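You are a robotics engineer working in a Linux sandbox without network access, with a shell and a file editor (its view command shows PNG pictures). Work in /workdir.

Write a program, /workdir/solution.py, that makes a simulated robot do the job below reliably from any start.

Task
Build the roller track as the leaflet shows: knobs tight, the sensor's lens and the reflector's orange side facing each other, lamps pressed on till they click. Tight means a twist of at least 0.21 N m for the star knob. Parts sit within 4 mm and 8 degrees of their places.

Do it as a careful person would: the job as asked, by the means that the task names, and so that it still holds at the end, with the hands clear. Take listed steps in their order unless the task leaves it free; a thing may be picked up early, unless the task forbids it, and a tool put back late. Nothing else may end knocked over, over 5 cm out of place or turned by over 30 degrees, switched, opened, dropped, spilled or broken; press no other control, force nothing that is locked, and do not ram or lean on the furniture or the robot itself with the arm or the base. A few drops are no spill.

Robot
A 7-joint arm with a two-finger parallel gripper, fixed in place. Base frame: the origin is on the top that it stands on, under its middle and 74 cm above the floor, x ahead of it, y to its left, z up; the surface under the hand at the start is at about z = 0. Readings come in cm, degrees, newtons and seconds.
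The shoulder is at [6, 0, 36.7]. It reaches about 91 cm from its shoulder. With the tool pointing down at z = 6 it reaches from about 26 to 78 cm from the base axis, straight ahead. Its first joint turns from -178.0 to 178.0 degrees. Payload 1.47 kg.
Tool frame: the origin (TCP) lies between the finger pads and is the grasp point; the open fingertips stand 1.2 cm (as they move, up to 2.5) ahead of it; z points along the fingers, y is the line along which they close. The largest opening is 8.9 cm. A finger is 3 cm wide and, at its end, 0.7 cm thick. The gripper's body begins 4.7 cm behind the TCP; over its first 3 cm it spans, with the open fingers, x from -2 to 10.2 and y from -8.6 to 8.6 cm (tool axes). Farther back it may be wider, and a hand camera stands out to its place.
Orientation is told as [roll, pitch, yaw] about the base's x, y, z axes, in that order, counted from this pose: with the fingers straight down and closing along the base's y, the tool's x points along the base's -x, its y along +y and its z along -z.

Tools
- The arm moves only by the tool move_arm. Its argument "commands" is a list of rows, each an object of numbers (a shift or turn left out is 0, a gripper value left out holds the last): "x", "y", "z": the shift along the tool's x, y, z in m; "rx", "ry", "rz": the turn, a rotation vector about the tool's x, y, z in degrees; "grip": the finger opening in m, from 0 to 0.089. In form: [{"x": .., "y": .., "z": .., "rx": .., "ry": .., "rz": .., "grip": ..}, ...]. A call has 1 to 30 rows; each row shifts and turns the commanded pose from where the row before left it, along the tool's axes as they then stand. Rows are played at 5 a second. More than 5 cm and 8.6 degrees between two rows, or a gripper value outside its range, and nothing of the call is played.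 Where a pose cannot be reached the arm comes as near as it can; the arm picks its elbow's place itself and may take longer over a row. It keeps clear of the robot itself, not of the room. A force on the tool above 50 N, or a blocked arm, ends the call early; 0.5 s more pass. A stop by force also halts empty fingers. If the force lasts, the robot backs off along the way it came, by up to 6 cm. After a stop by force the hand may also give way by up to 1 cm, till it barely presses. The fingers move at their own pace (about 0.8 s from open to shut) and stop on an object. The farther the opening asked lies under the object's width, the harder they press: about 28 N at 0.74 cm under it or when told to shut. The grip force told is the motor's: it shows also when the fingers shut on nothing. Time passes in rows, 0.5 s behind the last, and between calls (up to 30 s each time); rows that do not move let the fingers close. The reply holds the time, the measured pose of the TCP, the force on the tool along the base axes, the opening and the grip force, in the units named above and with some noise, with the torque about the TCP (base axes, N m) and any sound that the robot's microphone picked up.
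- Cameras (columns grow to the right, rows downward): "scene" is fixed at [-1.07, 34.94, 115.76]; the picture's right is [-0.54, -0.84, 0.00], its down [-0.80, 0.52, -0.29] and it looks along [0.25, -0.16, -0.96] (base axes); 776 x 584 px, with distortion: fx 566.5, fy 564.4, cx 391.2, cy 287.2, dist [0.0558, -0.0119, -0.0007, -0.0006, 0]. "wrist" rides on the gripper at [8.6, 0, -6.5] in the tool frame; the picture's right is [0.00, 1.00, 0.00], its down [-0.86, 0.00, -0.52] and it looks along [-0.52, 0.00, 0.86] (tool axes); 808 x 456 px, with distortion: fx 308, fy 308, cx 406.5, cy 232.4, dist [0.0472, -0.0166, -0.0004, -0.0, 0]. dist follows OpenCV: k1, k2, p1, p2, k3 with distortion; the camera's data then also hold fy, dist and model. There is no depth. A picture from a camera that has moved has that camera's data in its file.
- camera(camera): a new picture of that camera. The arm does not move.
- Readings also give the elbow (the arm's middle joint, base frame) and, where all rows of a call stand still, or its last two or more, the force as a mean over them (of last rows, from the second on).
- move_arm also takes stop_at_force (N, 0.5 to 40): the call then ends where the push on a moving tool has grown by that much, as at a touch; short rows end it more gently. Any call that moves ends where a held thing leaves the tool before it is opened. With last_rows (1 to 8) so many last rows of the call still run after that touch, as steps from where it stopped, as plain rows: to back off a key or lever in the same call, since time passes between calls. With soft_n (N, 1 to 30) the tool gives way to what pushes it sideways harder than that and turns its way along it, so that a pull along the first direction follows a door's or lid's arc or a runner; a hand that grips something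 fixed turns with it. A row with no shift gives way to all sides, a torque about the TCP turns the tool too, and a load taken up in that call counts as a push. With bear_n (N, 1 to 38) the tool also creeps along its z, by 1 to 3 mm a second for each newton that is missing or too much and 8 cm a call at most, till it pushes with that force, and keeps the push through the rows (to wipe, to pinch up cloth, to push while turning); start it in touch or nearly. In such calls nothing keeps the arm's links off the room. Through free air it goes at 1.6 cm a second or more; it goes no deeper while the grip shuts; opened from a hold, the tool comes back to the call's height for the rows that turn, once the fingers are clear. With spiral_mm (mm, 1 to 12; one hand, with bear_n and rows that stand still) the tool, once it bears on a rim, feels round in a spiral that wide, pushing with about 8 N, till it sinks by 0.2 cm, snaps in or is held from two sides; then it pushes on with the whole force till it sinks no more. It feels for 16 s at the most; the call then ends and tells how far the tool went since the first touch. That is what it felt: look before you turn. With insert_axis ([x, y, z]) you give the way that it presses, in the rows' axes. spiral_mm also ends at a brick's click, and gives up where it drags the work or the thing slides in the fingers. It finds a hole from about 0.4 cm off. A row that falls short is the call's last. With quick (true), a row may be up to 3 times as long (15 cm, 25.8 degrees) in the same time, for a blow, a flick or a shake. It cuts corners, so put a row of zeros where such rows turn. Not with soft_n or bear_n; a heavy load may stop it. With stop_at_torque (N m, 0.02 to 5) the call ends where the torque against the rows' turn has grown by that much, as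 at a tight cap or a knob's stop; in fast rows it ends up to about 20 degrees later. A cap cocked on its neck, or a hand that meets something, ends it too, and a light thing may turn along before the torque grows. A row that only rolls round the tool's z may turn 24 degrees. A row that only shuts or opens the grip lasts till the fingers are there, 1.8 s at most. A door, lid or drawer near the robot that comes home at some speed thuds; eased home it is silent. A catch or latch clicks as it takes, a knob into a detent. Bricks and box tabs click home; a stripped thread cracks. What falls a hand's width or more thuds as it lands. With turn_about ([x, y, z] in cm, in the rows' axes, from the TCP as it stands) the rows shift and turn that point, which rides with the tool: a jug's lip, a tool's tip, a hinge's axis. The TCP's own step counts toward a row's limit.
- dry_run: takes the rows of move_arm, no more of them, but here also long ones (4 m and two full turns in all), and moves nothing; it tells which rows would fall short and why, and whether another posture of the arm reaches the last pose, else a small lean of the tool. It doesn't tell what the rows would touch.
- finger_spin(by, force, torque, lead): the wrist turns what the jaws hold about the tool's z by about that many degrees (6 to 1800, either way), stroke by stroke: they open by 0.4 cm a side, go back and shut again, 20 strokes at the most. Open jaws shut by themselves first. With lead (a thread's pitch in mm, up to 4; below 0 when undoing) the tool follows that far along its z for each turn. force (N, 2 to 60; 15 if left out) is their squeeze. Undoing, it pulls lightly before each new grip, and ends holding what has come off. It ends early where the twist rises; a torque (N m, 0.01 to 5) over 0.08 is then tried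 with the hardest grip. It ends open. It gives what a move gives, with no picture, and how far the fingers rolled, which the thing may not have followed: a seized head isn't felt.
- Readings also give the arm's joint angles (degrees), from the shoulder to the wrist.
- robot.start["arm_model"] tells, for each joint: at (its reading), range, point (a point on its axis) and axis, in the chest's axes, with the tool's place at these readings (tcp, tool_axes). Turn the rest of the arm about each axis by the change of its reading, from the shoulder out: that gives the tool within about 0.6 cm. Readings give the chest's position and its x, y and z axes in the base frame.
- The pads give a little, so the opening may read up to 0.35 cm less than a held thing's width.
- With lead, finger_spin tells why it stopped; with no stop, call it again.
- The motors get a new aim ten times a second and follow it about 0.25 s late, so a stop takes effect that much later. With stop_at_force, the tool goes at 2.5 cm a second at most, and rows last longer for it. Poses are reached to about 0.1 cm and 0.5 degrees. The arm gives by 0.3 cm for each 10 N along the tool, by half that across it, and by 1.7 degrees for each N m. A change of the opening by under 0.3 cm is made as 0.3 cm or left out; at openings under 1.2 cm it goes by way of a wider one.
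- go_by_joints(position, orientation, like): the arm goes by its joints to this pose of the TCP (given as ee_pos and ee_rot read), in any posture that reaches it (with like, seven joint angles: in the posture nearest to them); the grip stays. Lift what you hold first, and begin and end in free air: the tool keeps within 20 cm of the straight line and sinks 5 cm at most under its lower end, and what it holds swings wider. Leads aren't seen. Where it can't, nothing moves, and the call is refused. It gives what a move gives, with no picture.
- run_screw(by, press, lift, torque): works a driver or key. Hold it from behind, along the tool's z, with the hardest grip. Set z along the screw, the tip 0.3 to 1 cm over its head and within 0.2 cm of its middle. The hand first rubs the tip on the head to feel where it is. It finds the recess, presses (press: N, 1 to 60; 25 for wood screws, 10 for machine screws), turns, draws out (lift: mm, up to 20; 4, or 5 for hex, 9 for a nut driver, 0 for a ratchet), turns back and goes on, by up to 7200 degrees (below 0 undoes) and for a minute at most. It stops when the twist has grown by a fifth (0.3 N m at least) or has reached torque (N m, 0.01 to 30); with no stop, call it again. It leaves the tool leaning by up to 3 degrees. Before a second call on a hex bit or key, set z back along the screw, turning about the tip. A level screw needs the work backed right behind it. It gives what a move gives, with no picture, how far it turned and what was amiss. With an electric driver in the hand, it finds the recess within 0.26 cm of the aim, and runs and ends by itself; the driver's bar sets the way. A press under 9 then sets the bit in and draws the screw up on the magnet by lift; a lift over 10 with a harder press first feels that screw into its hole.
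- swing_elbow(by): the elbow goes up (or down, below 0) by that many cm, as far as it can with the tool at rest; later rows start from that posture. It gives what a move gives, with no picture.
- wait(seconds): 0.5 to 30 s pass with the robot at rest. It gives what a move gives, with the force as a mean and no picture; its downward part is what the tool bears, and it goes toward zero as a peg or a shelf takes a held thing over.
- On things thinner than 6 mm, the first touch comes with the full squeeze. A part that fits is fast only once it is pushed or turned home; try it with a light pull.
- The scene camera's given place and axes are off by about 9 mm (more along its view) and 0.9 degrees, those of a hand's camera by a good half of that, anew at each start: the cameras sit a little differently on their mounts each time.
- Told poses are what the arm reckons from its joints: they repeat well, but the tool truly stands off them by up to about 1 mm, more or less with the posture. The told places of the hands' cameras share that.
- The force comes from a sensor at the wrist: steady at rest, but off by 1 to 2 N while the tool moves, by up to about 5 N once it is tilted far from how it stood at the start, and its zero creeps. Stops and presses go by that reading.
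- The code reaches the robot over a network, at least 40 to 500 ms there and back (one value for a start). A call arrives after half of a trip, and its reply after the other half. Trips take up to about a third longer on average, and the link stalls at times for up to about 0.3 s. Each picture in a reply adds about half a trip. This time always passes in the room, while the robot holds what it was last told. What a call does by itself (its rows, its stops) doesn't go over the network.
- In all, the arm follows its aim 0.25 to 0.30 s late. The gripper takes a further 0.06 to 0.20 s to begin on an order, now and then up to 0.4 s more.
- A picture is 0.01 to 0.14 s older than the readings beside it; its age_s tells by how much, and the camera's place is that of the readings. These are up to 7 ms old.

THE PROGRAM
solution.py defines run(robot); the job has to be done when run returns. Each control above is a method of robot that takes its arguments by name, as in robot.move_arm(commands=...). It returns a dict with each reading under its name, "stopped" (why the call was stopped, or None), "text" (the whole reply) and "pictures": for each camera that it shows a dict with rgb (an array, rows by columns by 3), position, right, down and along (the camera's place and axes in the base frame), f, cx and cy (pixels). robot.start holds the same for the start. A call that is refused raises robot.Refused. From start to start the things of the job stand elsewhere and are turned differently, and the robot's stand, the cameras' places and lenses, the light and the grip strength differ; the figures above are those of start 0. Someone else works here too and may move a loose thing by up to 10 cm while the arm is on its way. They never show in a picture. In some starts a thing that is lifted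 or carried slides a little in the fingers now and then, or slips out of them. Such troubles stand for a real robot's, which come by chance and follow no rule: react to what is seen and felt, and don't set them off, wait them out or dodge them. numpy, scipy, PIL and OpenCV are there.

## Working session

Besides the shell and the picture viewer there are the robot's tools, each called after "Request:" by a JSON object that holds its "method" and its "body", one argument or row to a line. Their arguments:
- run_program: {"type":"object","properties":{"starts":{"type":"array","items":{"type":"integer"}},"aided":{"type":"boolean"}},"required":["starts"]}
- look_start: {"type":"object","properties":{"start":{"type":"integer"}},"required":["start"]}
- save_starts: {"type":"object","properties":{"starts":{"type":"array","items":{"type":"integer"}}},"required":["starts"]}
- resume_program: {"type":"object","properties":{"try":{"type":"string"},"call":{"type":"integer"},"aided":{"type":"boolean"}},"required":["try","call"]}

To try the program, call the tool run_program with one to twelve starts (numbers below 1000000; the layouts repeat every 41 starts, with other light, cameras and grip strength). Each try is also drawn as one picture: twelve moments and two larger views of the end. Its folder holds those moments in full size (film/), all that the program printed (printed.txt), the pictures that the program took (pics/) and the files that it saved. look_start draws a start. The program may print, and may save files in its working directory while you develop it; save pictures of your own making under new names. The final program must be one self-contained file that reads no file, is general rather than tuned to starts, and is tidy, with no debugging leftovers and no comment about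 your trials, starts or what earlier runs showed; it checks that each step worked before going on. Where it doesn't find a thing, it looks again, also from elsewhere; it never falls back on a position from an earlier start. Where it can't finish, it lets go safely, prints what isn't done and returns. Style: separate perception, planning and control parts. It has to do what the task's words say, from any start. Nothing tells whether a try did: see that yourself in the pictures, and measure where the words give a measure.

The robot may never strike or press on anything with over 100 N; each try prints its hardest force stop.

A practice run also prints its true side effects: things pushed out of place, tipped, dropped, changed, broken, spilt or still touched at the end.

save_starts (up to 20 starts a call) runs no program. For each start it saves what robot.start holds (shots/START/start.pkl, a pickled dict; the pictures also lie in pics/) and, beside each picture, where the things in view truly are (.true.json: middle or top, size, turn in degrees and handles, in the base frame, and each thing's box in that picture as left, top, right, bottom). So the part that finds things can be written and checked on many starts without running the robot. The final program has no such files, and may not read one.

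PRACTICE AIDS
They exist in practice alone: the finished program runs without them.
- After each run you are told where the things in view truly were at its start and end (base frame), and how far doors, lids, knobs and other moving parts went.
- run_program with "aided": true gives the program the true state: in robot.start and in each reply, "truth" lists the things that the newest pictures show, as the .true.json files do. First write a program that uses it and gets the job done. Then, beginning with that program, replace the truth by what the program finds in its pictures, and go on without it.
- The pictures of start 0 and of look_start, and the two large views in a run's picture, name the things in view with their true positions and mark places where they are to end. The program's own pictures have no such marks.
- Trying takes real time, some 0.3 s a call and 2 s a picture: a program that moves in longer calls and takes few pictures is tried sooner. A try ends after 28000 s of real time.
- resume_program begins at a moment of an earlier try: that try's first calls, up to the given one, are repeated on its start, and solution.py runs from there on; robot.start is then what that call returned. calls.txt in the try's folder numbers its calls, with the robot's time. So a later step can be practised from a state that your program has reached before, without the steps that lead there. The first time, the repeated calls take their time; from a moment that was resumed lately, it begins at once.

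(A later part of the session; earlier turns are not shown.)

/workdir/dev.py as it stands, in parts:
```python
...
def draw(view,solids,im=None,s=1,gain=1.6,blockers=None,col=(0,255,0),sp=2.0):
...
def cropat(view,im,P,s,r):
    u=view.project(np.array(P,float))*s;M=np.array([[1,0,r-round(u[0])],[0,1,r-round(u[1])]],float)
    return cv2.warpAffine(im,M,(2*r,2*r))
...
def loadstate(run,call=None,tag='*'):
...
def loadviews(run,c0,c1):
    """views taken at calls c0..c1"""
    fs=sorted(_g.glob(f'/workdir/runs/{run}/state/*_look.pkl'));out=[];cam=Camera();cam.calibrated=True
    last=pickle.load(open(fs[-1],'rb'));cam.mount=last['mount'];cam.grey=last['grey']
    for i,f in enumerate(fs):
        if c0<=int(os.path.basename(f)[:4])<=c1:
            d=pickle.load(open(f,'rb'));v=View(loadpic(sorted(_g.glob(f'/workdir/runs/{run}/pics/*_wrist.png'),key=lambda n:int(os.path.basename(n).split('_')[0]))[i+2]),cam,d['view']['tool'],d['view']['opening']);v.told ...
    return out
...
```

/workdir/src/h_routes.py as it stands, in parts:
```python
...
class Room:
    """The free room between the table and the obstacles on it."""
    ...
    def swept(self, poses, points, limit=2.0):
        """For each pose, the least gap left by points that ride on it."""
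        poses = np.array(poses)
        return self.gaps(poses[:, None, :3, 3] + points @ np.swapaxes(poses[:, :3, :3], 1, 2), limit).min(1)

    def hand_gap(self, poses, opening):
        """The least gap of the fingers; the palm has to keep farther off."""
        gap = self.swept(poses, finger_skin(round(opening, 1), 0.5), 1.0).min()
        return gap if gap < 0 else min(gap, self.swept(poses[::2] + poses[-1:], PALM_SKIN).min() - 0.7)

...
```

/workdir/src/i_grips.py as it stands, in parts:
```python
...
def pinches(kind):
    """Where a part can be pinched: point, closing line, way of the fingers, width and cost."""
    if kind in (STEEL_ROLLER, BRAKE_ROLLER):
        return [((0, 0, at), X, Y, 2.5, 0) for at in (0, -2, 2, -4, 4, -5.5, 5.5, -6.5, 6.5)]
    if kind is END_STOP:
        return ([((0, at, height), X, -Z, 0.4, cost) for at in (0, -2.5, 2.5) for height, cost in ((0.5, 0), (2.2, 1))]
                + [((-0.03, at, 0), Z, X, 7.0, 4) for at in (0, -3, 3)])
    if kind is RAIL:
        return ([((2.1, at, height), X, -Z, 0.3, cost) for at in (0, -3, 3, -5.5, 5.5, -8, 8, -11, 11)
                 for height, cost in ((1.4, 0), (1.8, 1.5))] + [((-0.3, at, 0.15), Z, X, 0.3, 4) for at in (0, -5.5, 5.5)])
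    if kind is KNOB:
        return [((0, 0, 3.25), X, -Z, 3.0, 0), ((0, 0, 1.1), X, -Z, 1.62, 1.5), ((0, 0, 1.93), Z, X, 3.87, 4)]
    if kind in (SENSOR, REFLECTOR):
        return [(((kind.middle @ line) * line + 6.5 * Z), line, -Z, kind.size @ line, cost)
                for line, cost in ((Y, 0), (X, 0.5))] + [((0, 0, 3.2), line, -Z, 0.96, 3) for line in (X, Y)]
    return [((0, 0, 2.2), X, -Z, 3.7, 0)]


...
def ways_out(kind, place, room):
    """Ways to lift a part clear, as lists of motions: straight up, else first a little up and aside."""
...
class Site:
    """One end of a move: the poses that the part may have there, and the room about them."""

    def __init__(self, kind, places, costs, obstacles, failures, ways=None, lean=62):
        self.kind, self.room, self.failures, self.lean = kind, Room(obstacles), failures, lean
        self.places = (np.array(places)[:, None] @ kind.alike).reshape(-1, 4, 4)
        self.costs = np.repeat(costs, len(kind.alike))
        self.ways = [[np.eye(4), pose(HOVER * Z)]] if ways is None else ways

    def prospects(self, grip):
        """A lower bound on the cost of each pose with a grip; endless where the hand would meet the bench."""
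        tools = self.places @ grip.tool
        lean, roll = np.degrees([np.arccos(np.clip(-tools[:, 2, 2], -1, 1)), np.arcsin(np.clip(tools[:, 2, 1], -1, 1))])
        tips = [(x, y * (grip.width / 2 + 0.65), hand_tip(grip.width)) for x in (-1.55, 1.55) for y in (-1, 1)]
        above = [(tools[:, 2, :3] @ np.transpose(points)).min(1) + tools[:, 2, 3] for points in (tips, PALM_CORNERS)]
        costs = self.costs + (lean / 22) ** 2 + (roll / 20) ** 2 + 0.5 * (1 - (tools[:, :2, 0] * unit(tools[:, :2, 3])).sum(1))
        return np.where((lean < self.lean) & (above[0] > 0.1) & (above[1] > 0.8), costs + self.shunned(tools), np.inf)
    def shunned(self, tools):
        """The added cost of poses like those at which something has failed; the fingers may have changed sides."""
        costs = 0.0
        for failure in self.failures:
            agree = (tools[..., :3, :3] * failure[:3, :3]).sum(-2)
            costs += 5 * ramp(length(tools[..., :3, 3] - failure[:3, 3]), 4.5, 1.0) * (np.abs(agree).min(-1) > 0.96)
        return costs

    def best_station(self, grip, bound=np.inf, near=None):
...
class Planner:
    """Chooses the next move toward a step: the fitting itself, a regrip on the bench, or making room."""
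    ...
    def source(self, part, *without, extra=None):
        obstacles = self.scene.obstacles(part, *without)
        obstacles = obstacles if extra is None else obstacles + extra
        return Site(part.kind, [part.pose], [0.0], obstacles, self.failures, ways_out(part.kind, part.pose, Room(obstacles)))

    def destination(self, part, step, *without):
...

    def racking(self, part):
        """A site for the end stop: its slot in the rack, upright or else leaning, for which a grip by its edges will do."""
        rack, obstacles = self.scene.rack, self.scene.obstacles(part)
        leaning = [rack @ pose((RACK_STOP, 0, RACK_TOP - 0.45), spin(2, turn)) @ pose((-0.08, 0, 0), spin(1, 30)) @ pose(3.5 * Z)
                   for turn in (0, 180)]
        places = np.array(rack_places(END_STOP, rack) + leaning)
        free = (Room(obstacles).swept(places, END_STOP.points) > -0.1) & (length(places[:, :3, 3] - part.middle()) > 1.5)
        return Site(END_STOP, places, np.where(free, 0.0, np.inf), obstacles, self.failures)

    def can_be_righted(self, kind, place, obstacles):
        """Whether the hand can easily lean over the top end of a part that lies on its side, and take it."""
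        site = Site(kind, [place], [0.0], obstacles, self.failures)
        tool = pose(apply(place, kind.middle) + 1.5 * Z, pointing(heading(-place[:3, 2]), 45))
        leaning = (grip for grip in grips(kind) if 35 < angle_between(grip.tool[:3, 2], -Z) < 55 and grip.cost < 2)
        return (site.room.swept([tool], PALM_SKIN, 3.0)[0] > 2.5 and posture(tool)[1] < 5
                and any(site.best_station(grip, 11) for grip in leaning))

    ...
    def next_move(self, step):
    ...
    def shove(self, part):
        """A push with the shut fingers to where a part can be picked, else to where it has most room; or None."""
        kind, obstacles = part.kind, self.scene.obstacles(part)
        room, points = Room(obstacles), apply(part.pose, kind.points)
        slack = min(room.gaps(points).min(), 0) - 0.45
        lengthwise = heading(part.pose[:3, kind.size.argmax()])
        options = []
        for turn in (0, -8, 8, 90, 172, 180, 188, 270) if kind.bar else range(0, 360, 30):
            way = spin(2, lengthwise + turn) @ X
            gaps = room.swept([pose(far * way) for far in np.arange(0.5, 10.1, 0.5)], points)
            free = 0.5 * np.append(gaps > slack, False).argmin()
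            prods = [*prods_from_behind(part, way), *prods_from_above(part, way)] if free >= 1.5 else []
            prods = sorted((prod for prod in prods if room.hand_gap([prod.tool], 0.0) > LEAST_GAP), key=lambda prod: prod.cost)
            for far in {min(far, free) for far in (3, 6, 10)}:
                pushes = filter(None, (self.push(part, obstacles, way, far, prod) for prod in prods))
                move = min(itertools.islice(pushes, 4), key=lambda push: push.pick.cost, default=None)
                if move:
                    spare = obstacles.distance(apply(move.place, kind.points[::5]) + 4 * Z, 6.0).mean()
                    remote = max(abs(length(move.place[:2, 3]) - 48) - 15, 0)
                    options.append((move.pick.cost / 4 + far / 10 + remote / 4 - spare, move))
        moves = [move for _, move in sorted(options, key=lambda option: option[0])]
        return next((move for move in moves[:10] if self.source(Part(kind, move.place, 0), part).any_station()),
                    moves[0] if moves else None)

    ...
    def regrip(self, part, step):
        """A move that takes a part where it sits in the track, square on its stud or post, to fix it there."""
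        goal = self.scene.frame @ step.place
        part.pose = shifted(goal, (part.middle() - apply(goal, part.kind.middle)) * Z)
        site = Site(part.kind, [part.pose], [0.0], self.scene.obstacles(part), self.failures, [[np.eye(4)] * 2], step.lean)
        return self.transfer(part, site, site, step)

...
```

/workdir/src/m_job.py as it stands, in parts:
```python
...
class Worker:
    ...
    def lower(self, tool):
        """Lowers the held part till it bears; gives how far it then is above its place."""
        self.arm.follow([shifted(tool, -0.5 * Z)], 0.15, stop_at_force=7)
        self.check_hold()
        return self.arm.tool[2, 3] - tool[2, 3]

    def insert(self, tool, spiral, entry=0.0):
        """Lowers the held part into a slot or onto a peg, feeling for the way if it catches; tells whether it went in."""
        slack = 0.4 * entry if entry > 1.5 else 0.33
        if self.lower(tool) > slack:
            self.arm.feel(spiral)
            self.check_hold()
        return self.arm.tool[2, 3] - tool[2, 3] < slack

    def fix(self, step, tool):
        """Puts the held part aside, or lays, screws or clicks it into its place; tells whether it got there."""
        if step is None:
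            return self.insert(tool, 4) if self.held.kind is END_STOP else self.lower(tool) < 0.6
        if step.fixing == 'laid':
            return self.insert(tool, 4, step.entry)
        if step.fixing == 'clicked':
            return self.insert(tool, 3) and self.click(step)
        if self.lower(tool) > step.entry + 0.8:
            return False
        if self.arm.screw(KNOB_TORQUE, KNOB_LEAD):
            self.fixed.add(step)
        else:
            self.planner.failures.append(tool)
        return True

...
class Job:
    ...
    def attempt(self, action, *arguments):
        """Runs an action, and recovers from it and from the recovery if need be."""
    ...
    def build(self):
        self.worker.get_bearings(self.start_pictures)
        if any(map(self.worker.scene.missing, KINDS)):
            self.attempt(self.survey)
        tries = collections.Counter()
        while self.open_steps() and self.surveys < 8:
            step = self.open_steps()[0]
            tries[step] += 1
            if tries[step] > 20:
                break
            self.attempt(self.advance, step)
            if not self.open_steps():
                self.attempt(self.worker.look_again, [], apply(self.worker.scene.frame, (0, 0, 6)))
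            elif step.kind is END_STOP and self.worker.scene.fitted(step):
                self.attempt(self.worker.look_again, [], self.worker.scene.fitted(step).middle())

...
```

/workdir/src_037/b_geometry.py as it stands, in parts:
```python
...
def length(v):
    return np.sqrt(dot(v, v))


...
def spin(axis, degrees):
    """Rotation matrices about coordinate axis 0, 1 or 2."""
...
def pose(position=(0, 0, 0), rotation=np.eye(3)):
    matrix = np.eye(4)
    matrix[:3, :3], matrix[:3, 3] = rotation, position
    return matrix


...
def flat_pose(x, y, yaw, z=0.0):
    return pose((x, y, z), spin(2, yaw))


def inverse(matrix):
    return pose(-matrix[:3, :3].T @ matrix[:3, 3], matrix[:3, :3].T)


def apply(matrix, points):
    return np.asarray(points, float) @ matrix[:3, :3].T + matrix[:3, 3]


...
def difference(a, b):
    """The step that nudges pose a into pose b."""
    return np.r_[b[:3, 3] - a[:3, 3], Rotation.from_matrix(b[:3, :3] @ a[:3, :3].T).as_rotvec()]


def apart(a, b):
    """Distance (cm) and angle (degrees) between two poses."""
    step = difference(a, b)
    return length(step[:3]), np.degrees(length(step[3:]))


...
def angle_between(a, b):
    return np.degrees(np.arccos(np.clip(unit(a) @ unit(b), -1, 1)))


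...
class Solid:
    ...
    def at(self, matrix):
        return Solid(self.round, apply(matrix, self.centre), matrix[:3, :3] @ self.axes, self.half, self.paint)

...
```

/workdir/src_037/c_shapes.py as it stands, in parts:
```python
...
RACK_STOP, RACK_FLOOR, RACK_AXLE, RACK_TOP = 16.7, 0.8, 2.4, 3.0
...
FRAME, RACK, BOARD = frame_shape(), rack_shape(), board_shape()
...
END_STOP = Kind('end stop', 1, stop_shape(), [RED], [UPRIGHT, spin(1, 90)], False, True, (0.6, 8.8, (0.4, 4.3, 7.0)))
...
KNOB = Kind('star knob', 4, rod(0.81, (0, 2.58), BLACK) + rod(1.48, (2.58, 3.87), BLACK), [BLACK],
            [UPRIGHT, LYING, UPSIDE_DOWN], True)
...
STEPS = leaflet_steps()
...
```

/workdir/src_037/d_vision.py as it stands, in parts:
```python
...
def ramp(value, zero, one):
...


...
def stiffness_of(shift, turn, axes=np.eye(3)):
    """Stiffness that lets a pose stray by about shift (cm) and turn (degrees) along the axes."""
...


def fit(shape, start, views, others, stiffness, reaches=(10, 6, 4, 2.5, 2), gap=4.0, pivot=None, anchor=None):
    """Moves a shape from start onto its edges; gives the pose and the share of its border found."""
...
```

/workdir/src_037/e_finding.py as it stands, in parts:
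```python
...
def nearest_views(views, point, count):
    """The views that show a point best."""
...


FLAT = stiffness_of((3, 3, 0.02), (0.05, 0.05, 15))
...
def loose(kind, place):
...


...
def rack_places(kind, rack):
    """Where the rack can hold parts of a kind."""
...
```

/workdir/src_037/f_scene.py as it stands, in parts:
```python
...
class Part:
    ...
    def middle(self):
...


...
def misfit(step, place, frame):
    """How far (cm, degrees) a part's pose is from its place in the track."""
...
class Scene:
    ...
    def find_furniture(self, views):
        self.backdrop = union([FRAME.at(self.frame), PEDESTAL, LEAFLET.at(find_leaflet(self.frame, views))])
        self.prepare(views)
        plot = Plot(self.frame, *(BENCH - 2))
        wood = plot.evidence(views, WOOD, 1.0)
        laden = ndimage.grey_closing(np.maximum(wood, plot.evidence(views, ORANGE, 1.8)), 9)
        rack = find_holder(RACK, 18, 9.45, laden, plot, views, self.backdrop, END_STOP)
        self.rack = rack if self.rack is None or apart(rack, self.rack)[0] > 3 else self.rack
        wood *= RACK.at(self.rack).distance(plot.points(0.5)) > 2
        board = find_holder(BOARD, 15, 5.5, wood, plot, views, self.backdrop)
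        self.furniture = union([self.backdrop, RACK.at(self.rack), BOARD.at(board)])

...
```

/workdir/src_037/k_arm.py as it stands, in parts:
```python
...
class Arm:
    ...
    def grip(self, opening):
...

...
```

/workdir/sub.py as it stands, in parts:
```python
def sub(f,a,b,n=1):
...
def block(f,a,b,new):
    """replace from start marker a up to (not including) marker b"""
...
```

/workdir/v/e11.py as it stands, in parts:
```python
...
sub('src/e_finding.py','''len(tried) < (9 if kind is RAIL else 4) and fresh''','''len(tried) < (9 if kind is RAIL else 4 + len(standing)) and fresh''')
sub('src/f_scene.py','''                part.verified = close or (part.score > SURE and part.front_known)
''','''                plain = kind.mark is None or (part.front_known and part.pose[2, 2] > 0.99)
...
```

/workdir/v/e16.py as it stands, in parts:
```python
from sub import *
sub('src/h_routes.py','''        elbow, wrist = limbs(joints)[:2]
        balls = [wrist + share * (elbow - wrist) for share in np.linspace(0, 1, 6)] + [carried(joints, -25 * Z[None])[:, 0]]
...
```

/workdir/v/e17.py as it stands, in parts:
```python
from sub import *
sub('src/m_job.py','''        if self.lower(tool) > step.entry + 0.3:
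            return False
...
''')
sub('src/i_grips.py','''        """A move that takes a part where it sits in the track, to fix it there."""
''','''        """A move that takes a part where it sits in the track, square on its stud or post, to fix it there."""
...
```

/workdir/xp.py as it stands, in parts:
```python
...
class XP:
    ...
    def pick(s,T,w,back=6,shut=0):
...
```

View /workdir/v/a.png

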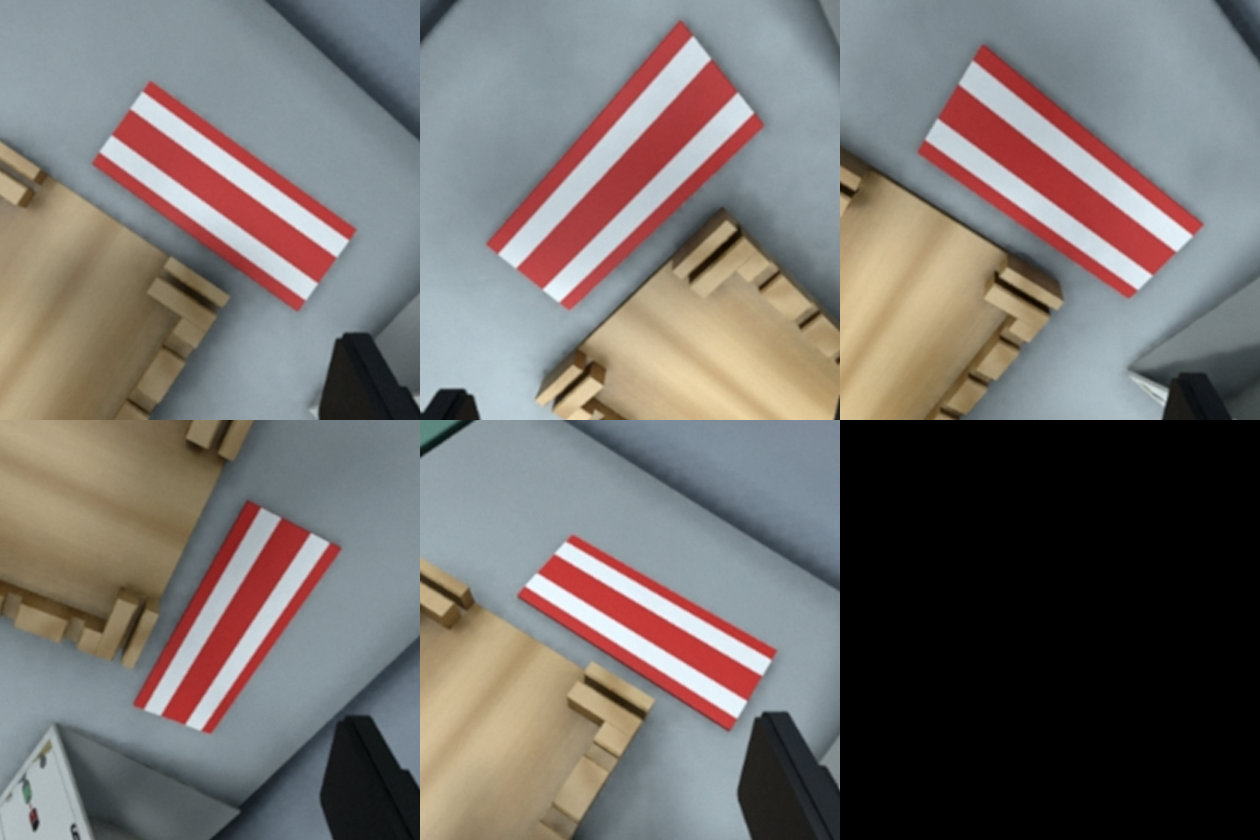

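```bash
cd /workdir && for f in $(grep -l "MOVE end stop.*op 8" runs/*/log.txt); do echo "== $f"; grep -A22 "MOVE end stop.*op 8" $f | grep "MOVE\|lowered\|search\|SETB\|grasped" | cut -c1-170 | head -24; done; sed -n '/^def rack_places/,/^def /p;/^def resting_guesses/,/^def /p;/^def tumbled_guesses/,/^def /p' src/e_finding.py
```

```text
== runs/033_start16/log.txt
   618 #315   MOVE end stop at [ 0.2 -4.2  6.8] -> [-9. 36.  5.] lean 2,60 cost 4.3,1.0,17.0 op 8.8,8.2 ways 2
   656 #324  SETBACK the fingers did not close on the end stop [('end stop', array([ 0.2, -4.2,  6.8]))]
   681 #343    search 5 views cpu 9.49 [('end stop', [0.4, -0.8, 6.8], 0.14, 0.68)]  []
   681 #343   MOVE end stop at [ 0.4 -0.8  6.8] -> [-9. 36.  5.] lean 8,60 cost 5.4,1.3,16.9 op 8.8,8.2 ways 2
   707 #351  SETBACK the fingers did not close on the end stop [('end stop', array([ 0.4, -0.8,  6.8]))]
   734 #370    search 5 views cpu 0.74 [('end stop', [0.5, -1.0, 6.8], 0.06, 0.75)]  []
   734 #370   MOVE end stop at [ 0.5 -1.   6.8] -> [-9. 36.  5.] lean 13,61 cost 5.8,1.7,17.1 op 8.8,7.8 ways 2
   753 #378    grasped w 7.0
   772 #389    lowered, above 0.04
   778 #392  SETBACK the end stop does not sit as it should [('end stop', array([-8.4, 35.5,  5.2]))]
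   798 #408    search 5 views cpu 3.11 [('end stop', [-7.2, 34.9, 3.0], -0.01, 0.81)]  []
   855 #436    search 12 views cpu 5.11 [('guide rail', [-21.1, 36.1, 1.2], 1.0, 0.94), ('guide rail', [-2.1, -32.7, 1.9], 0.14, 0.63), ('end stop', [-7.2, 35.0, 3.0], -0
   879 #448    search 17 views cpu 0.91 [('sensor', [-27.1, -51.0, 4.0], 1.0, 0.71)]  []
   879 #448    search 12 views cpu 0.49 []  []
   879 #448   MOVE end stop at [-7.2 35.   3. ] -> [-9. 36.  5.] lean 0,60 cost 4.3,1.8,16.9 op 8.8,8.2 ways 2
   894 #456    grasped w 7.0
   895 #457  SETBACK the end stop slipped out of the fingers []
   917 #471    search 5 views cpu 2.53 [('end stop', [-3.0, 35.6, 3.1], 0.05, 0.67)]  []
   917 #471   MOVE end stop at [-3.  35.6  3.1] -> [-9. 36.  5.] lean 3,60 cost 4.3,1.2,16.9 op 8.8,8.2 ways 2
   934 #478  SETBACK the fingers did not close on the end stop [('end stop', array([-2.9, 35.7,  3.1]))]
   952 #491    search 5 views cpu 2.51 [('end stop', [0.6, 36.0, 3.1], 0.04, 0.69)]  []
   952 #491   MOVE end stop at [ 0.6 36.   3.1] -> [-9. 36.  5.] lean 3,60 cost 5.4,1.4,16.9 op 8.8,8.2 ways 2
   970 #498  SETBACK the fingers did not close on the end stop [('end stop', array([ 0.7, 36. ,  3. ]))]
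   988 #511    search 5 views cpu 2.38 [('end stop', [4.0, 36.1, 3.1], -0.05, 0.7)]  []
== runs/037_start84/log.txt
   718 #342   MOVE end stop at [17.9 20.3  0.2] -> [24. 35.  6.] lean 0,60 cost 5.4,1.8,20.4 op 8.8,7.8 ways 2
   737 #349    grasped w 7.0
   756 #361    lowered, above 0.27
   762 #364  SETBACK the end stop does not sit as it should  [('end stop', array([23.4, 35.5,  5.6]))]
   782 #379    search 5 views cpu 2.5 [('end stop', [26.1, 35.6, 1.6], 0.38, 0.69)]  []
   782 #379   MOVE SHOVE top=False end stop at [26.1 35.6  1.6] by [ 0.1 -3.   0. ] lean 20 cost 0.8
   847 #398    search 5 views cpu 3.24 [('end stop', [27.2, 33.7, 0.5], 0.0, 0.61)]  []
   847 #398   MOVE SHOVE top=True end stop at [27.2 33.7  0.5] by [2.9 0.6 0. ] lean 0 cost 1.5
   917 #417   MOVE end stop at [29.7 34.4  0.1] -> [24. 35.  6.] lean 1,60 cost 7.5,0.3,17.3 op 8.8,7.8 ways 2
   950 #425    grasped w 7.0
   964 #432  SETBACK the end stop did not get to its place  []
   980 #442    lowered, above 1.04
  1010 #451    lowered, above 0.79
  1088 #478   MOVE end stop at [29.4 35.   0.2] -> [24. 35.  6.] lean 0,60 cost 5.4,0.3,24.6 op 8.8,7.8 ways 2
  1104 #483  SETBACK the fingers did not get to the end stop  [('end stop', array([29.4, 35. ,  0.2]))]
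  1118 #493    search 3 views cpu 0.58 [('end stop', [29.4, 35.0, 0.2], -0.0, 0.64)]  []
  1118 #493   MOVE end stop at [29.4 35.   0.2] -> [24. 35.  6.] lean 0,60 cost 5.4,5.3,24.6 op 8.8,7.8 ways 2
  1130 #498  SETBACK the fingers did not get to the end stop  [('end stop', array([29.4, 35. ,  0.2]))]
  1145 #508    search 3 views cpu 0.61 [('end stop', [29.4, 34.9, 0.2], -0.0, 0.62)]  []
  1145 #508   MOVE end stop at [29.4 34.9  0.2] -> [24. 35.  6.] lean 12,61 cost 7.5,2.7,26.5 op 8.8,7.8 ways 2
  1158 #513  SETBACK the fingers did not get to the end stop  [('end stop', array([29.5, 35. ,  0.2]))]
  1172 #523    search 3 views cpu 0.69 [('end stop', [29.4, 35.0, 0.2], -0.0, 0.63)]  []
  1172 #523   MOVE end stop at [29.4 35.   0.2] -> [24. 35.  6.] lean 0,60 cost 5.4,11.3,24.6 op 8.8,7.8 ways 2
  1185 #528  SETBACK the fingers did not get to the end stop  [('end stop', array([29.4, 35. ,  0.2]))]
== runs/037_start95/log.txt
   517 #272   MOVE end stop at [  8.7 -12.6   7.4] -> [14. 37.  6.] lean 12,60 cost 4.3,0.6,20.4 op 8.8,7.8 ways 2
   544 #279    grasped w 6.99
   564 #289  SETBACK the end stop did not get to its place  []
   580 #294  SETBACK the end stop was left where the hand was  [('end stop', array([13. , 36.6,  5.3]))]
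   598 #308    search 5 views cpu 3.41 [('end stop', [15.9, 36.2, 1.7], 0.37, 0.82)]  []
   598 #308   MOVE end stop at [15.9 36.2  1.7] -> [14. 37.  6.] lean 22,60 cost 7.5,2.4,21.9 op 8.8,7.8 ways 2
   617 #316    grasped w 6.99
   631 #323  SETBACK the end stop did not get to its place  []
   643 #332    lowered, above -0.28
   649 #335  SETBACK the end stop was left where the hand was  [('end stop', array([14.2, 36.2,  5.6]))]
   668 #349    search 5 views cpu 3.34 [('end stop', [15.7, 36.5, 1.8], -0.41, 0.8)]  []
   668 #349   MOVE end stop at [15.7 36.5  1.8] -> [14. 37.  6.] lean 24,60 cost 8.6,4.4,24.0 op 8.8,7.8 ways 2
   688 #358    grasped w 6.99
   689 #359  SETBACK the end stop slipped out of the fingers  []
   711 #374    search 5 views cpu 0.81 [('end stop', [15.4, 36.4, 1.8], -0.41, 0.81)]  []
   711 #374   MOVE end stop at [15.4 36.4  1.8] -> [14. 37.  6.] lean 24,60 cost 8.6,4.4,24.0 op 8.8,7.8 ways 2
   728 #383    grasped w 6.97
   736 #386  SETBACK the end stop slipped out of the fingers  []
   752 #400    search 5 views cpu 4.2 [('end stop', [17.6, 31.3, 1.0], 0.0, 0.7)]  []
   752 #400   MOVE SHOVE top=True end stop at [17.6 31.3  1. ] by [2.8 1.1 0. ] lean 0 cost 1.5
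   818 #420    search 5 views cpu 0.81 [('end stop', [20.2, 32.6, 0.5], -0.0, 0.74)]  []
   818 #420   MOVE end stop at [20.2 32.6  0.5] -> [14. 37.  6.] lean 0,60 cost 5.4,0.4,22.9 op 8.8,7.8 ways 2
   836 #428    grasped w 6.99
   854 #440    lowered, above 0.55
def resting_guesses(kind, clue, views, known):
    """Poses in which a part may rest level at a clue: the best shift of each rest and turn."""
    spot, groups = clue[:3, 3], []
    below = spot[2] + 0.5 - known.cast(spot + 0.5 * Z, -Z[None])[0][0]
    steps = np.arange(-1.2, 1.3, 0.6)
    shifts = [(x, y, 0) for x in steps for y in ([0] if kind.bar else steps)]
    for rest in kind.rests:
        if kind.bar:
            turns, hub = (0,) if kind.round else (0, 180), np.zeros(3)
            floors = {0.0, max(0.0, spot[2] - apply(rest, kind.middle)[2])}
        else:
            turns = (0,) if kind.round and abs(rest[2, 2]) > 0.99 else range(0, 360, 20)
            floors, hub = {0.0, round(max(below, 0.0), 1)}, apply(rest, kind.middle if kind.round else 6.4 * Z) * (1, 1, 0)
        for floor, turn in itertools.product(floors, turns):
            base = pose(spot * (1, 1, 0) + floor * Z, clue[:3, :3] @ spin(2, turn))
            groups.append([base @ shifted(rest, shift - hub) for shift in shifts])
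    groups = np.array(groups)
    gains = agreement(kind, groups.reshape(-1, 4, 4), views, 3)[0].reshape(groups.shape[:2])
    return groups[np.arange(len(groups)), gains.argmax(1)]


def tumbled_guesses(kind, clue, views, known):
def tumbled_guesses(kind, clue, views, known):
    """Poses in any attitude at a clue, bred in separate families from random ones by how well they suit the views."""
    chance, families, brood, extent = np.random.default_rng(0), 12, 90, kind.size.max()
    count, thinning = families * brood, len(kind.points) // 100 + 1
    turns = Rotation.from_quat(chance.normal(size=(count, 4)))
    if kind.bar:
        rolls = np.c_[chance.normal(0, 12, count), chance.uniform(0, 360, count), 180 * chance.integers(2, size=count)]
        turns = Rotation.from_matrix(clue[:3, :3] @ spin(0, rolls[:, 0]) @ spin(2, rolls[:, 2]) @ spin(1, rolls[:, 1])
                                     @ kind.rests[0][:3, :3])
    middles = clue[:3, 3] + chance.normal(0, 0.5 + extent / 20, (count, 3))
    for spread in (1.0, 0.7, 0.5, 0.35, 0.25, 0.15, 0.1, 0.0):
        places = np.tile(np.eye(4), (count, 1, 1))
        places[:, :3, :3], places[:, :3, 3] = turns.as_matrix(), middles - turns.apply(kind.middle)
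        points = places[:, None, :3, 3] + kind.points[::3 * thinning] @ np.swapaxes(places[:, :3, :3], 1, 2)
        sunk = np.maximum(-np.minimum(known.distance(points, 0.1), points[..., 2]), 0).sum(1)
        merit = agreement(kind, places, views, thinning)[0] - 3 * sunk
        best = merit.reshape(families, brood).argmax(1) + brood * np.arange(families)
        parents, noise = np.repeat(best, brood), spread * chance.normal(size=(count, 6)) * chance.random((count, 1)) * 2
        noise[::brood] = 0
        middles = middles[parents] + noise[:, :3] * (0.4 + extent / 25)
        turns = turns[parents] * Rotation.from_rotvec(noise[:, 3:] * np.minimum(2.4 / np.sqrt(kind.size @ (1 - np.eye(3)) ** 2), 0.5) / 2)
    return places[best]


def upright_about_axis(kind, place):
def rack_places(kind, rack):
    """Where the rack can hold parts of a kind."""
    if kind is END_STOP:
        return [rack @ pose((RACK_STOP, 0, RACK_FLOOR + 3.5))]
    return [rack @ pose((x, 0, RACK_AXLE), LYING) for x in RACK_SLOTS if kind in (STEEL_ROLLER, BRAKE_ROLLER)]
```

```bash
cd /workdir && cat > v/t33.py <<'E'
from dev import *
run='037_start84';ims=[]
for c0,c1 in ((331,342),(365,379),(466,478)):
    d,sc=loadstate(run,c1,'look');vs=loadviews(run,c0,c1);R=RACK.at(sc.rack)
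    for v in vs[:3]:
        im=draw(v,[R],s=2,gain=1.3);ims.append(cropat(v,im,apply(sc.rack,(16,0,2)),2,250))
    print((inverse(sc.frame)@sc.rack)[:3,3])
    P,s=fit(RACK,sc.rack,vs,sc.backdrop,stiffness_of((1,1,.05),(.1,.1,3)),(8,5,3,2,2),4.0);print(s,difference(sc.rack,P))
cv2.imwrite('v/a.png',np.vstack([np.hstack(ims[i:i+3]) for i in range(0,9,3)]))
E
./py v/t33.py; sed -n '/^def find_holder/,/^def /p' src/e_finding.py; sed -n '/^def fit(/,/^def /p' src/d_vision.py; grep -i "rack\|side eff" runs/037_start84/printed.txt | head
```

```text
[ 5.3  34.55  0.  ]
0.050131662311713045 [-0.14  0.07  0.   -0.    0.   -0.  ]
[ 5.3  34.55  0.  ]
0.06460771003254868 [-0.04  0.2   0.    0.   -0.   -0.02]
[ 5.3  34.55  0.  ]
0.10500529145560551 [-0.18 -0.07 -0.    0.    0.    0.  ]
def find_holder(shape, half_x, half_y, wood, plot, views, others, telltale=None):
    """The pose of the rack or the board, from the evidence of wood; what stands on its plate tells the way round."""
    place = plot.best_matches(wood, bar_template(half_x, half_y, 2.5), half_x + 8, 1, 1)[0][1]
    views = nearest_views(views, place[:3, 3], 4)
    place = max((fit(shape, place @ turned(2, turn), views, others, FLAT, (12, 8, 5, 3, 2), gap=6.0) for turn in (0, 180)),
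                key=lambda found: found[1])[0]
    ways = [fit(shape, place @ flat_pose(shift, 0, turn), views, others, FLAT, (6, 4, 3, 2), gap=6.0)
            for turn in (0, 180) for shift in (0, -2.1, 2.1, -4.2, 4.2)]

    def merit(way, score):
        score += fit(shape[1:], way, views, others, FLAT / 0.1 ** 2, (3, 2), gap=3.0)[1]
        return score + (agreement(telltale, np.array(rack_places(telltale, way)), views)[1].max() / 2 if telltale else 0)

    return max(ways, key=lambda way: merit(*way))[0]


def agreement(kind, places, views, thinning=1):
def fit(shape, start, views, others, stiffness, reaches=(10, 6, 4, 2.5, 2), gap=4.0, pivot=None, anchor=None):
    """Moves a shape from start onto its edges; gives the pose and the share of its border found."""
    middle = pose(shape.centre.mean(0) if pivot is None else pivot)
    here, anchor = start @ middle, (start if anchor is None else anchor) @ middle
    shape = shape.at(inverse(middle))
    found = 0.0
    for reach in reaches:
        contours = [Contour(shape.at(here), view, others, gap) for view in views]
        if sum(len(contour.points) for contour in contours) < 8:
            return start, 0.0
        rows = np.concatenate([contour.rows(here[:3, 3]) for contour in contours])
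        border = np.concatenate([contour.border for contour in contours])
        offsets, quality = map(np.concatenate, zip(*(contour.search(reach) for contour in contours)))
        step, _ = robust_step(rows, offsets, quality * np.where(border, 1, 0.4), max(0.6, reach / 3), stiffness,
                              difference(here, anchor))
        here = nudged(here, step)
        found = (border * ramp(quality, 0.05, 0.4) * ramp(np.abs(offsets - rows @ step), 1.8, 0.8)).sum() / (border.sum() + 4)
    return here @ inverse(middle), found


def calibrate(frame, views, camera, reaches=(22, 16, 11, 8, 5, 4, 3, 2, 2)):
```

View /workdir/v/a.png

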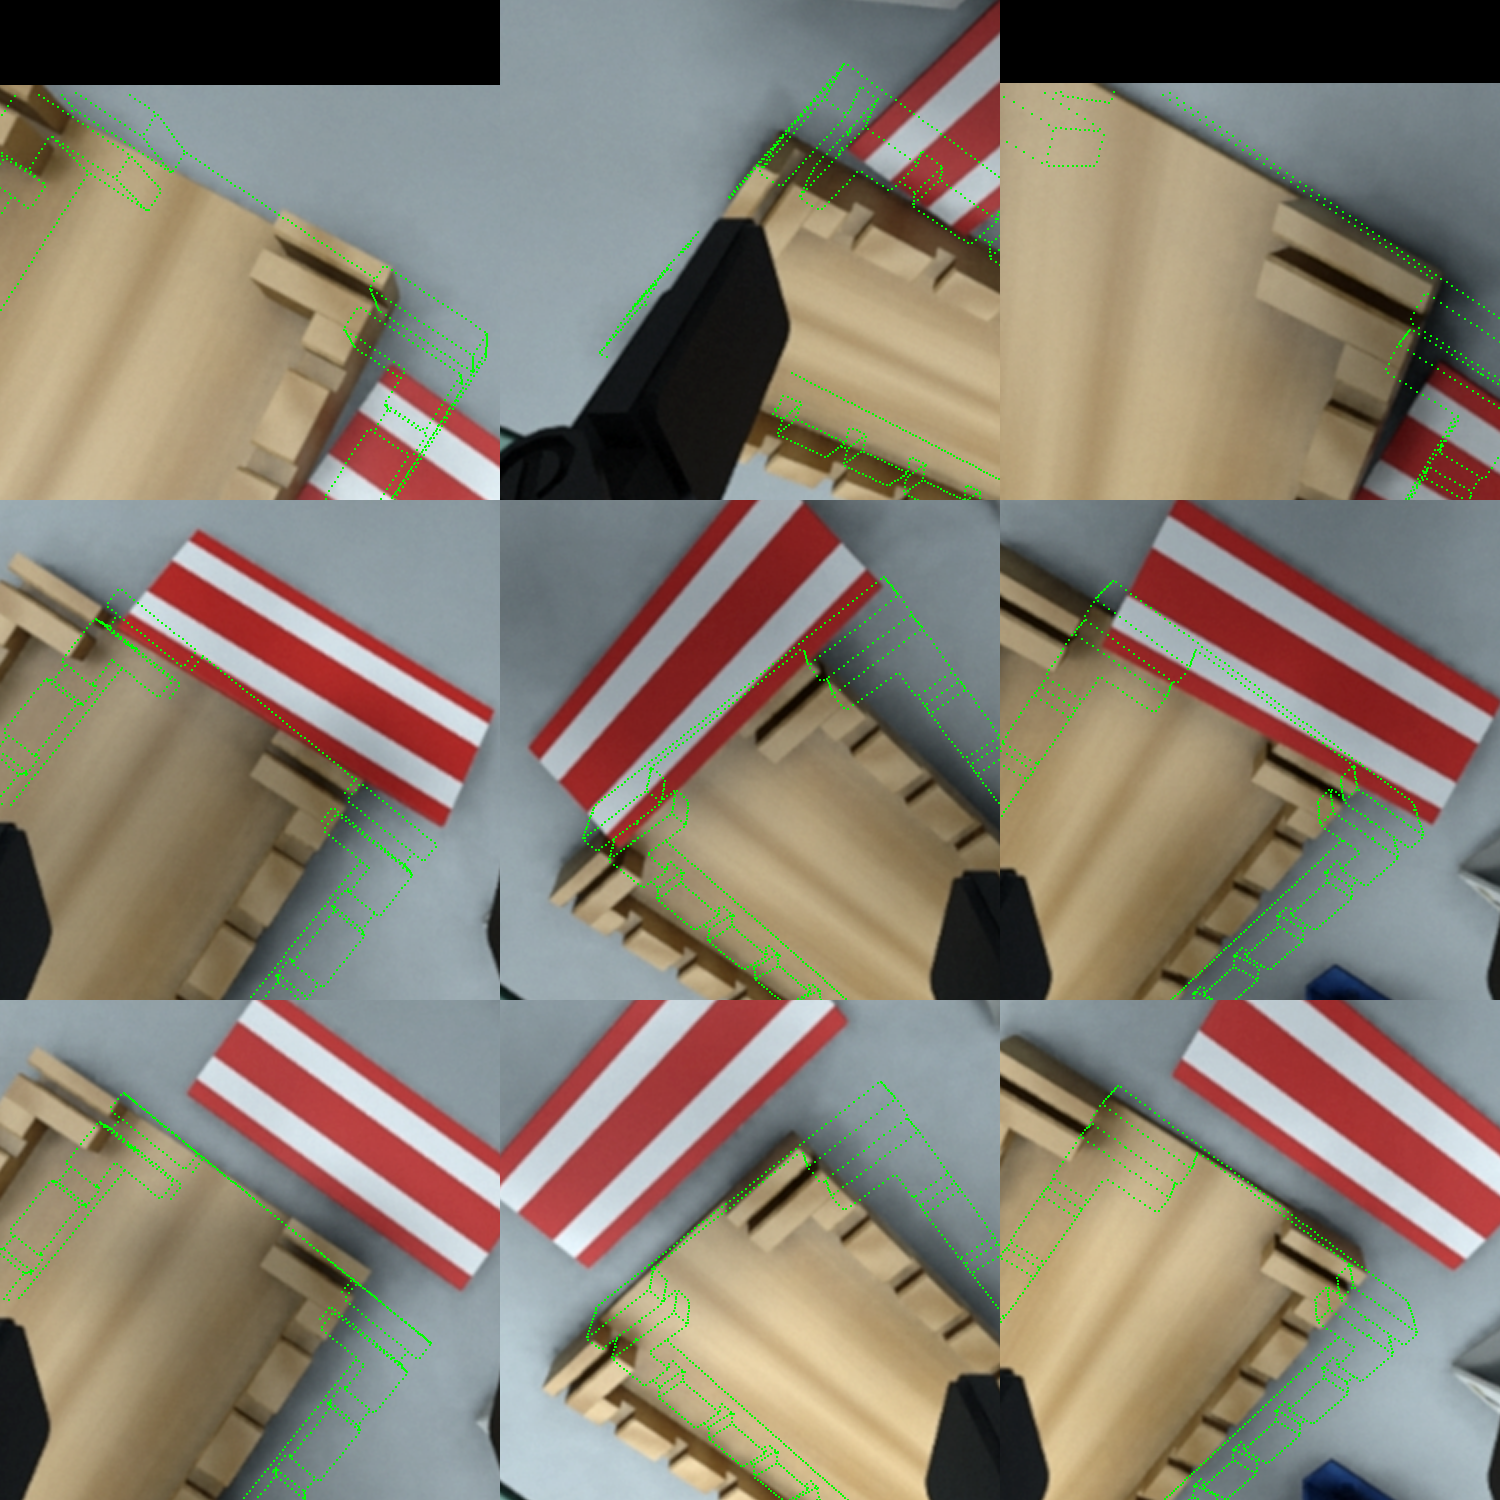

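```bash
cd /workdir && ls probes; cat probes/fault.py; cat build.py; grep -l "start\b" probes/* | head; ls runs | tail -60 | tr '\n' ' '
```

```text
fault.py
p_hops.py
p_hops2.py
p_hops3.py
p_lamp.py
par.py
shove.py
stock.py

_START=int(os.getcwd().rsplit('start',1)[1]) if 'start' in os.getcwd() else -1
# (kind, which carry of that kind into the track, share of the way)
_F=list({97:[(STEEL_ROLLER,1,0.6),(KNOB,2,0.7)],104:[(RAIL,0,0.7),(GREEN_LAMP,0,0.8)],86:[(STEEL_ROLLER,4,0.9),(SENSOR,0,0.8)],
 83:[(BRAKE_ROLLER,0,0.8),(RED_LAMP,0,0.6)],84:[(END_STOP,0,0.4),(KNOB,0,0.9)],88:[(STEEL_ROLLER,2,0.4),(REFLECTOR,0,0.6)],
 90:[(STEEL_ROLLER,3,0.85),(KNOB,3,0.5)],92:[(RAIL,1,0.8),(SENSOR,0,0.4)],95:[(END_STOP,0,0.8),(GREEN_LAMP,0,0.95)],
 99:[(BRAKE_ROLLER,1,0.3),(KNOB,1,0.95)],100:[(RAIL,0,0.3),(REFLECTOR,0,0.85)],94:[(STEEL_ROLLER,5,0.7),(RED_LAMP,0,0.3)]}.get(_START,[]))
_CAP=2800
_C=collections.Counter();_dl=Worker.deliver
def _deliver(s,move):
    kind=move.part.kind
    for f in list(_F):
        if move.step and f[0] is kind and _C[kind]==f[1]:
            _F.remove(f);room=Room(s.scene.obstacles(s.held));load=apply(inverse(s.grip.tool),kind.points[::3])
            way=room.route(s.arm.joints,move.drop.loaded_joints,s.arm.opening,load)
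            if way:
                line=np.concatenate([np.linspace(a,b,30) for a,b in zip([s.arm.joints]+way,way)]);d=np.r_[0,np.cumsum(length(np.diff(limbs(line)[2],axis=0)))]
                with contextlib.suppress(Setback): s.travel(line[np.searchsorted(d,f[2]*d[-1])])
            log('  FAULT injected',kind.name,loc(s.arm.tool[:3,3]))
            s.arm.grip(s.grip.width+2);s.arm.robot.wait(seconds=1);s.arm.grip(0);s.check_hold()
    _C[kind]+=bool(move.step)
    return _dl(s,move)
Worker.deliver=_deliver
_adv=Job.advance
def _advance(s,st):
    if _L.t>_CAP: log('CAP');s.surveys=99;return
    return _adv(s,st)
Job.advance=_advance
import glob,sys
s=''.join(open(f).read() for f in sorted(glob.glob('/workdir/src/*.py')))
if 'dev' in sys.argv: s+='\nimport sys\n'+open('/workdir/hooks.py').read()+''.join(open(f).read() for f in sys.argv[2:])
open('/workdir/solution.py','w').write(s)
probes/fault.py
probes/p_hops.py
probes/p_lamp.py
probes/shove.py
probes/stock.py
031_start12 031_start28 031_start4 031_start6 032_start19 032_start2 032_start22 032_start7 033_start16 033_start19 033_start21 033_start23 033_start24 033_start26 033_start27 033_start5 034_start10 034_start11 034_start13 034_start14 034_start15 034_start17 034_start18 034_start8 035_start0 035_start1 035_start10 035_start11 035_start2 035_start3 035_start4 035_start5 035_start6 035_start7 035_start8 035_start9 036_start46 036_start55 036_start56 036_start57 036_start60 036_start61 036_start62 036_start64 036_start66 036_start67 036_start69 036_start70 037_start100 037_start104 037_start83 037_start84 037_start86 037_start88 037_start90 037_start92 037_start94 037_start95 037_start97 037_start99 
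```

```bash
cd /workdir && cat > v/e18.py <<'E'
from sub import *
block('src/i_grips.py','''    def racking(self, part):''','''    def can_be_righted''','''    def racking(self, part):
        """A site for the end stop: upright in its slot of the rack, or wedged aslant in a roller's if held by its edges."""
        rack, obstacles = self.scene.rack, self.scene.obstacles(part)
        aslant = pose((-0.27, 0, RACK_AXLE - 0.13), spin(1, 38)) @ pose(3.5 * Z)
        places = np.array(rack_places(END_STOP, rack) + [rack @ flat_pose(x, 0, turn) @ aslant
                                                         for x in RACK_SLOTS for turn in (0, 180)])
        free = (Room(obstacles).swept(places, END_STOP.points) > -0.1) & (length(places[:, :3, 3] - part.middle()) > 1.5)
        return Site(END_STOP, places, np.where(free, 0.0, np.inf), obstacles, self.failures)

''')
sub('src/i_grips.py','''            gaps = room.swept([pose(far * way) for far in np.arange(0.5, 10.1, 0.5)], points)
            free = 0.5 * np.append(gaps > slack, False).argmin()
''','''            free = room.free_run(points, way, 10)
''')
sub('src/i_grips.py','''        slack = min(room.gaps(points).min(), 0) - 0.45
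        lengthwise''','''        lengthwise''')
sub('src/h_routes.py','''    def hand_gap(self''','''    def free_run(self, points, way, farthest):
        """How far points can slide in a direction, grazing things at the most; thin things tell by how many sink in."""
        gaps = self.gaps(points + np.arange(0, farthest + 0.1, 0.5)[:, None, None] * way)
        sunk = np.clip(-gaps, 0, 0.2).sum(1)
        free = (gaps.min(1) > min(gaps[0].min(), 0) - 0.45) & (sunk < sunk[0] + 3)
        return 0.5 * np.append(free[1:], False).argmin()

    def hand_gap(self''')
sub('src/i_grips.py','''    """One end of a move: the poses that the part may have there, and the room about them."""

    def __init__(self, kind, places, costs, obstacles, failures, ways=None, lean=62):
        self.kind, self.room, self.failures, self.lean = kind, Room(obstacles), failures, lean
''','''    """One end of a move: the poses that the part may have there, and the room about them.

    A pose of the hand at which more attempts have failed than patience allows is not tried again.
    """

    def __init__(self, kind, places, costs, obstacles, failures, ways=None, lean=62, patience=np.inf):
        self.kind, self.room, self.failures, self.lean, self.patience = kind, Room(obstacles), failures, lean, patience
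''')
sub('src/i_grips.py','''        costs = 0.0
        for failure in self.failures:
            agree = (tools[..., :3, :3] * failure[:3, :3]).sum(-2)
            costs += 5 * ramp(length(tools[..., :3, 3] - failure[:3, 3]), 4.5, 1.0) * (np.abs(agree).min(-1) > 0.96)
        return costs
''','''        count = 0.0
        for failure in self.failures:
            agree = (tools[..., :3, :3] * failure[:3, :3]).sum(-2)
            count += ramp(length(tools[..., :3, 3] - failure[:3, 3]), 4.5, 1.0) * (np.abs(agree).min(-1) > 0.96)
        return np.where(count > self.patience, np.inf, 5 * count)
''')
sub('src/i_grips.py','''        return Site(part.kind, [part.pose], [0.0], obstacles, self.failures, ways_out(part.kind, part.pose, Room(obstacles)))
''','''        ways = ways_out(part.kind, part.pose, Room(obstacles))
        return Site(part.kind, [part.pose], [0.0], obstacles, self.failures, ways, patience=2)
''')
sub('src/f_scene.py','''        self.rack = rack if self.rack is None or apart(rack, self.rack)[0] > 3 else self.rack
''','''        if self.rack is not None and apart(rack, self.rack)[0] < 3:
            rack = fit(RACK, self.rack, nearest_views(views, rack[:3, 3], 4), self.backdrop, FLAT, (12, 8, 5, 3, 2), gap=6.0)[0]
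        self.rack = rack
''')
sub('src/m_job.py','''    def insert(self, tool, spiral, entry=0.0):
        """Lowers the held part into a slot or onto a peg, feeling for the way if it catches; tells whether it went in."""
        slack = 0.4 * entry if entry > 1.5 else 0.33
        if self.lower(tool) > slack:
''','''    def insert(self, tool, spiral, entry=0.0, wedged=False):
        """Lowers the held part into a slot or onto a peg, feeling for the way if it catches; tells whether it went in."""
        slack = 0.4 * entry if entry > 1.5 else 0.33
        if self.lower(tool) > slack or wedged:
''')
sub('src/m_job.py','''self.insert(tool, 4) if self.held.kind is END_STOP else''','''self.insert(tool, 4, wedged=True) if self.held.kind is END_STOP else''')
sub('src/m_job.py','''            if tries[step] > 20:
                break
''','''            if tries[step] > 20:
                break
            if tries[step] % 7 == 0:
                self.attempt(self.survey)
''')
E
PYTHONPATH=. python3 v/e18.py; cat > v/t34.py <<'E'
from dev import *
def show(m,sc):
    if not m: return print(None)
    F=inverse(sc.frame);ln=lambda T:int(angle_between(T[:3,2],-Z))
    if isinstance(m,Shove): return print('SHOVE',m.part.kind.name,m.on_top,m.place[:3,3]-m.part.pose[:3,3],m.pick.cost)
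    print(m.part.kind.name,apply(F,m.drop.place[:3,3]),m.step and m.step.name,ln(m.pick.tool),ln(m.drop.tool),np.round([m.grip.cost,m.pick.cost,m.drop.cost],1),m.drop.opening,m.drop.loaded_joints.round())
if __name__=='__main__':
  for run,c in (('037_start84',301),('037_start84',478),('037_start84',508),('037_start95',272),('037_start95',420),('033_start16',448)):
    d,sc=loadstate(run,c,'advance');pl=Planner(sc);pl.failures=d.get('failures',[]);t=time.time()
    print(run,c,end=' ');show(pl.next_move(STEPS[8]),sc);print('   cpu',time.time()-t)
E
./py v/t34.py
```

```text
037_start84 301 SHOVE end stop True [-0.29  2.99  0.  ] 1.5001403464001088
   cpu 50.90523433685303
037_start84 478 end stop [-12.56  33.66   5.03] None 0 52 [ 4.3  0.3 12.5] 8.8 [ 50.  38.   2. 102.  36.  81. -59.]
   cpu 0.3410656452178955
037_start84 508 end stop [-12.56  33.66   5.03] None 0 52 [ 4.3  4.6 12.5] 8.8 [ 50.  38.   2. 102.  36.  81. -59.]
   cpu 0.5029337406158447
037_start95 272 end stop [-22.74  36.18   5.03] None 11 51 [ 4.3  0.6 12.4] 8.8 [ 64.  32.  -1. 113.  47.  73. -58.]
   cpu 0.19715642929077148
037_start95 420 end stop [-22.74  36.18   5.03] None 0 51 [ 4.3  0.4 12.4] 8.8 [ 64.  32.  -1. 113.  47.  73. -58.]
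   cpu 0.22267556190490723
033_start16 448 end stop [-12.28  35.83   5.02] None 0 52 [ 4.   0.1 13.4] 7.75 [ 51.  40.   2. 100.  39.  80. -57.]
   cpu 0.271409273147583
```

```bash
cd /workdir && cat > v/e19.py <<'E'
from sub import *
sub('src/i_grips.py','''Z, X, 7.0, 4) for at in (0, -3, 3)])''','''Z, X, 7.0, 4) for at in (0, -3, 3, -5.5, 5.5)])''')
E
PYTHONPATH=. python3 v/e19.py; cat > v/t35.py <<'E'
from dev import *
sys.path.insert(0,'v');from t34 import show
d,sc=loadstate('037_start92',767,'advance');pl=Planner(sc);pl.failures=d['failures'];p=sc.loose(KNOB)[0];st=STEPS[14]
print(misfit(st,p.pose,sc.frame),len(pl.failures));m=pl.regrip(p,st);show(m,sc);print(m.pick.empty_joints.round(),m.pick.loaded_joints.round())
pl.failures.append(m.pick.tool);m=pl.regrip(p,st);show(m,sc)
d,sc=loadstate('037_start86',450,'advance');pl=Planner(sc);m=pl.next_move(STEPS[12]);show(m,sc)
d,sc=loadstate('037_start84',301,'advance');pl=Planner(sc);m=pl.next_move(STEPS[8]);show(m,sc)
if isinstance(m,Shove):
    m.part.pose=m.place;show(pl.next_move(STEPS[8]),sc)
E
./py v/t35.py; ls v/*.py | tr '\n' ' '; cat v/all.sh; grep -l "next_move" v/*.py
```

```text
(np.float64(0.377719144035383), np.float64(2.4536950722575006)) 2
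star knob [-10.   -11.8    6.87] star knob 4 0 0 [0.3 1.2 1.2] 4.8 [  83.  -11.  -80.  162.  151.  -22. -120.]
[  53.  -31.  -45.  159.  151.  -47. -117.] [  83.  -11.  -80.  162.  151.  -22. -120.]
star knob [-10.   -11.8    6.87] star knob 4 0 0 [0.3 1.2 1.2] 4.8 [  83.  -14.  -79.  163.  144.  -24. -152.]
star knob [  3. -27.   0.] None 31 60 [3.5 3.5 8.9] 4.8 [-118.   26.    6.  135.   62.   65. -159.]
SHOVE end stop True [-0.33  3.48  0.  ] 1.5001403464001088
end stop [-8.8  33.85  5.03] None 25 56 [10.7  3.1 13.3] 8.8 [ 95.  42.  -4.  96. -45.  80.  35.]
v/bench.py v/bench2.py v/cal.py v/crop.py v/dbg.py v/dbg2.py v/dbg3.py v/dbg4.py v/dbg5.py v/dbg6.py v/dbg7.py v/det.py v/e1.py v/e10.py v/e11.py v/e12.py v/e13.py v/e14.py v/e15.py v/e16.py v/e17.py v/e18.py v/e19.py v/e2.py v/e3.py v/e4.py v/e5.py v/e6.py v/e7.py v/e8.py v/e9.py v/fixscenes.py v/fr.py v/furn.py v/hops.py v/hops2.py v/hops3.py v/hops4.py v/hops5.py v/hops6.py v/hops7.py v/hops8.py v/mem.py v/miss.py v/mkdata.py v/ov.py v/ped.py v/pick.py v/plan.py v/prof.py v/r3.py v/ref.py v/refl.py v/rt.py v/shove.py v/show.py v/t.py v/t1.py v/t10.py v/t11.py v/t12.py v/t13.py v/t14.py v/t15.py v/t16.py v/t2.py v/t20.py v/t21.py v/t22.py v/t23.py v/t24.py v/t25.py v/t3.py v/t30.py v/t31.py v/t32.py v/t33.py v/t34.py v/t35.py v/t4.py v/t5.py v/t6.py v/t7.py v/t8.py v/t9.py v/trace.py v/why.py cd /workdir; S=$1; shift; L=${@:-$(seq 0 29)}; A=""; B=""; i=0; for n in $L; do if [ $((i%2)) = 0 ]; then A="$A $n"; else B="$B $n"; fi; i=$((i+1)); done
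./py $S $A > v/o1 2>&1 & ./py $S $B > v/o2 2>&1; wait; cat v/o1 v/o2
v/plan.py
v/ref.py
v/t1.py
v/t34.py
v/t35.py
```

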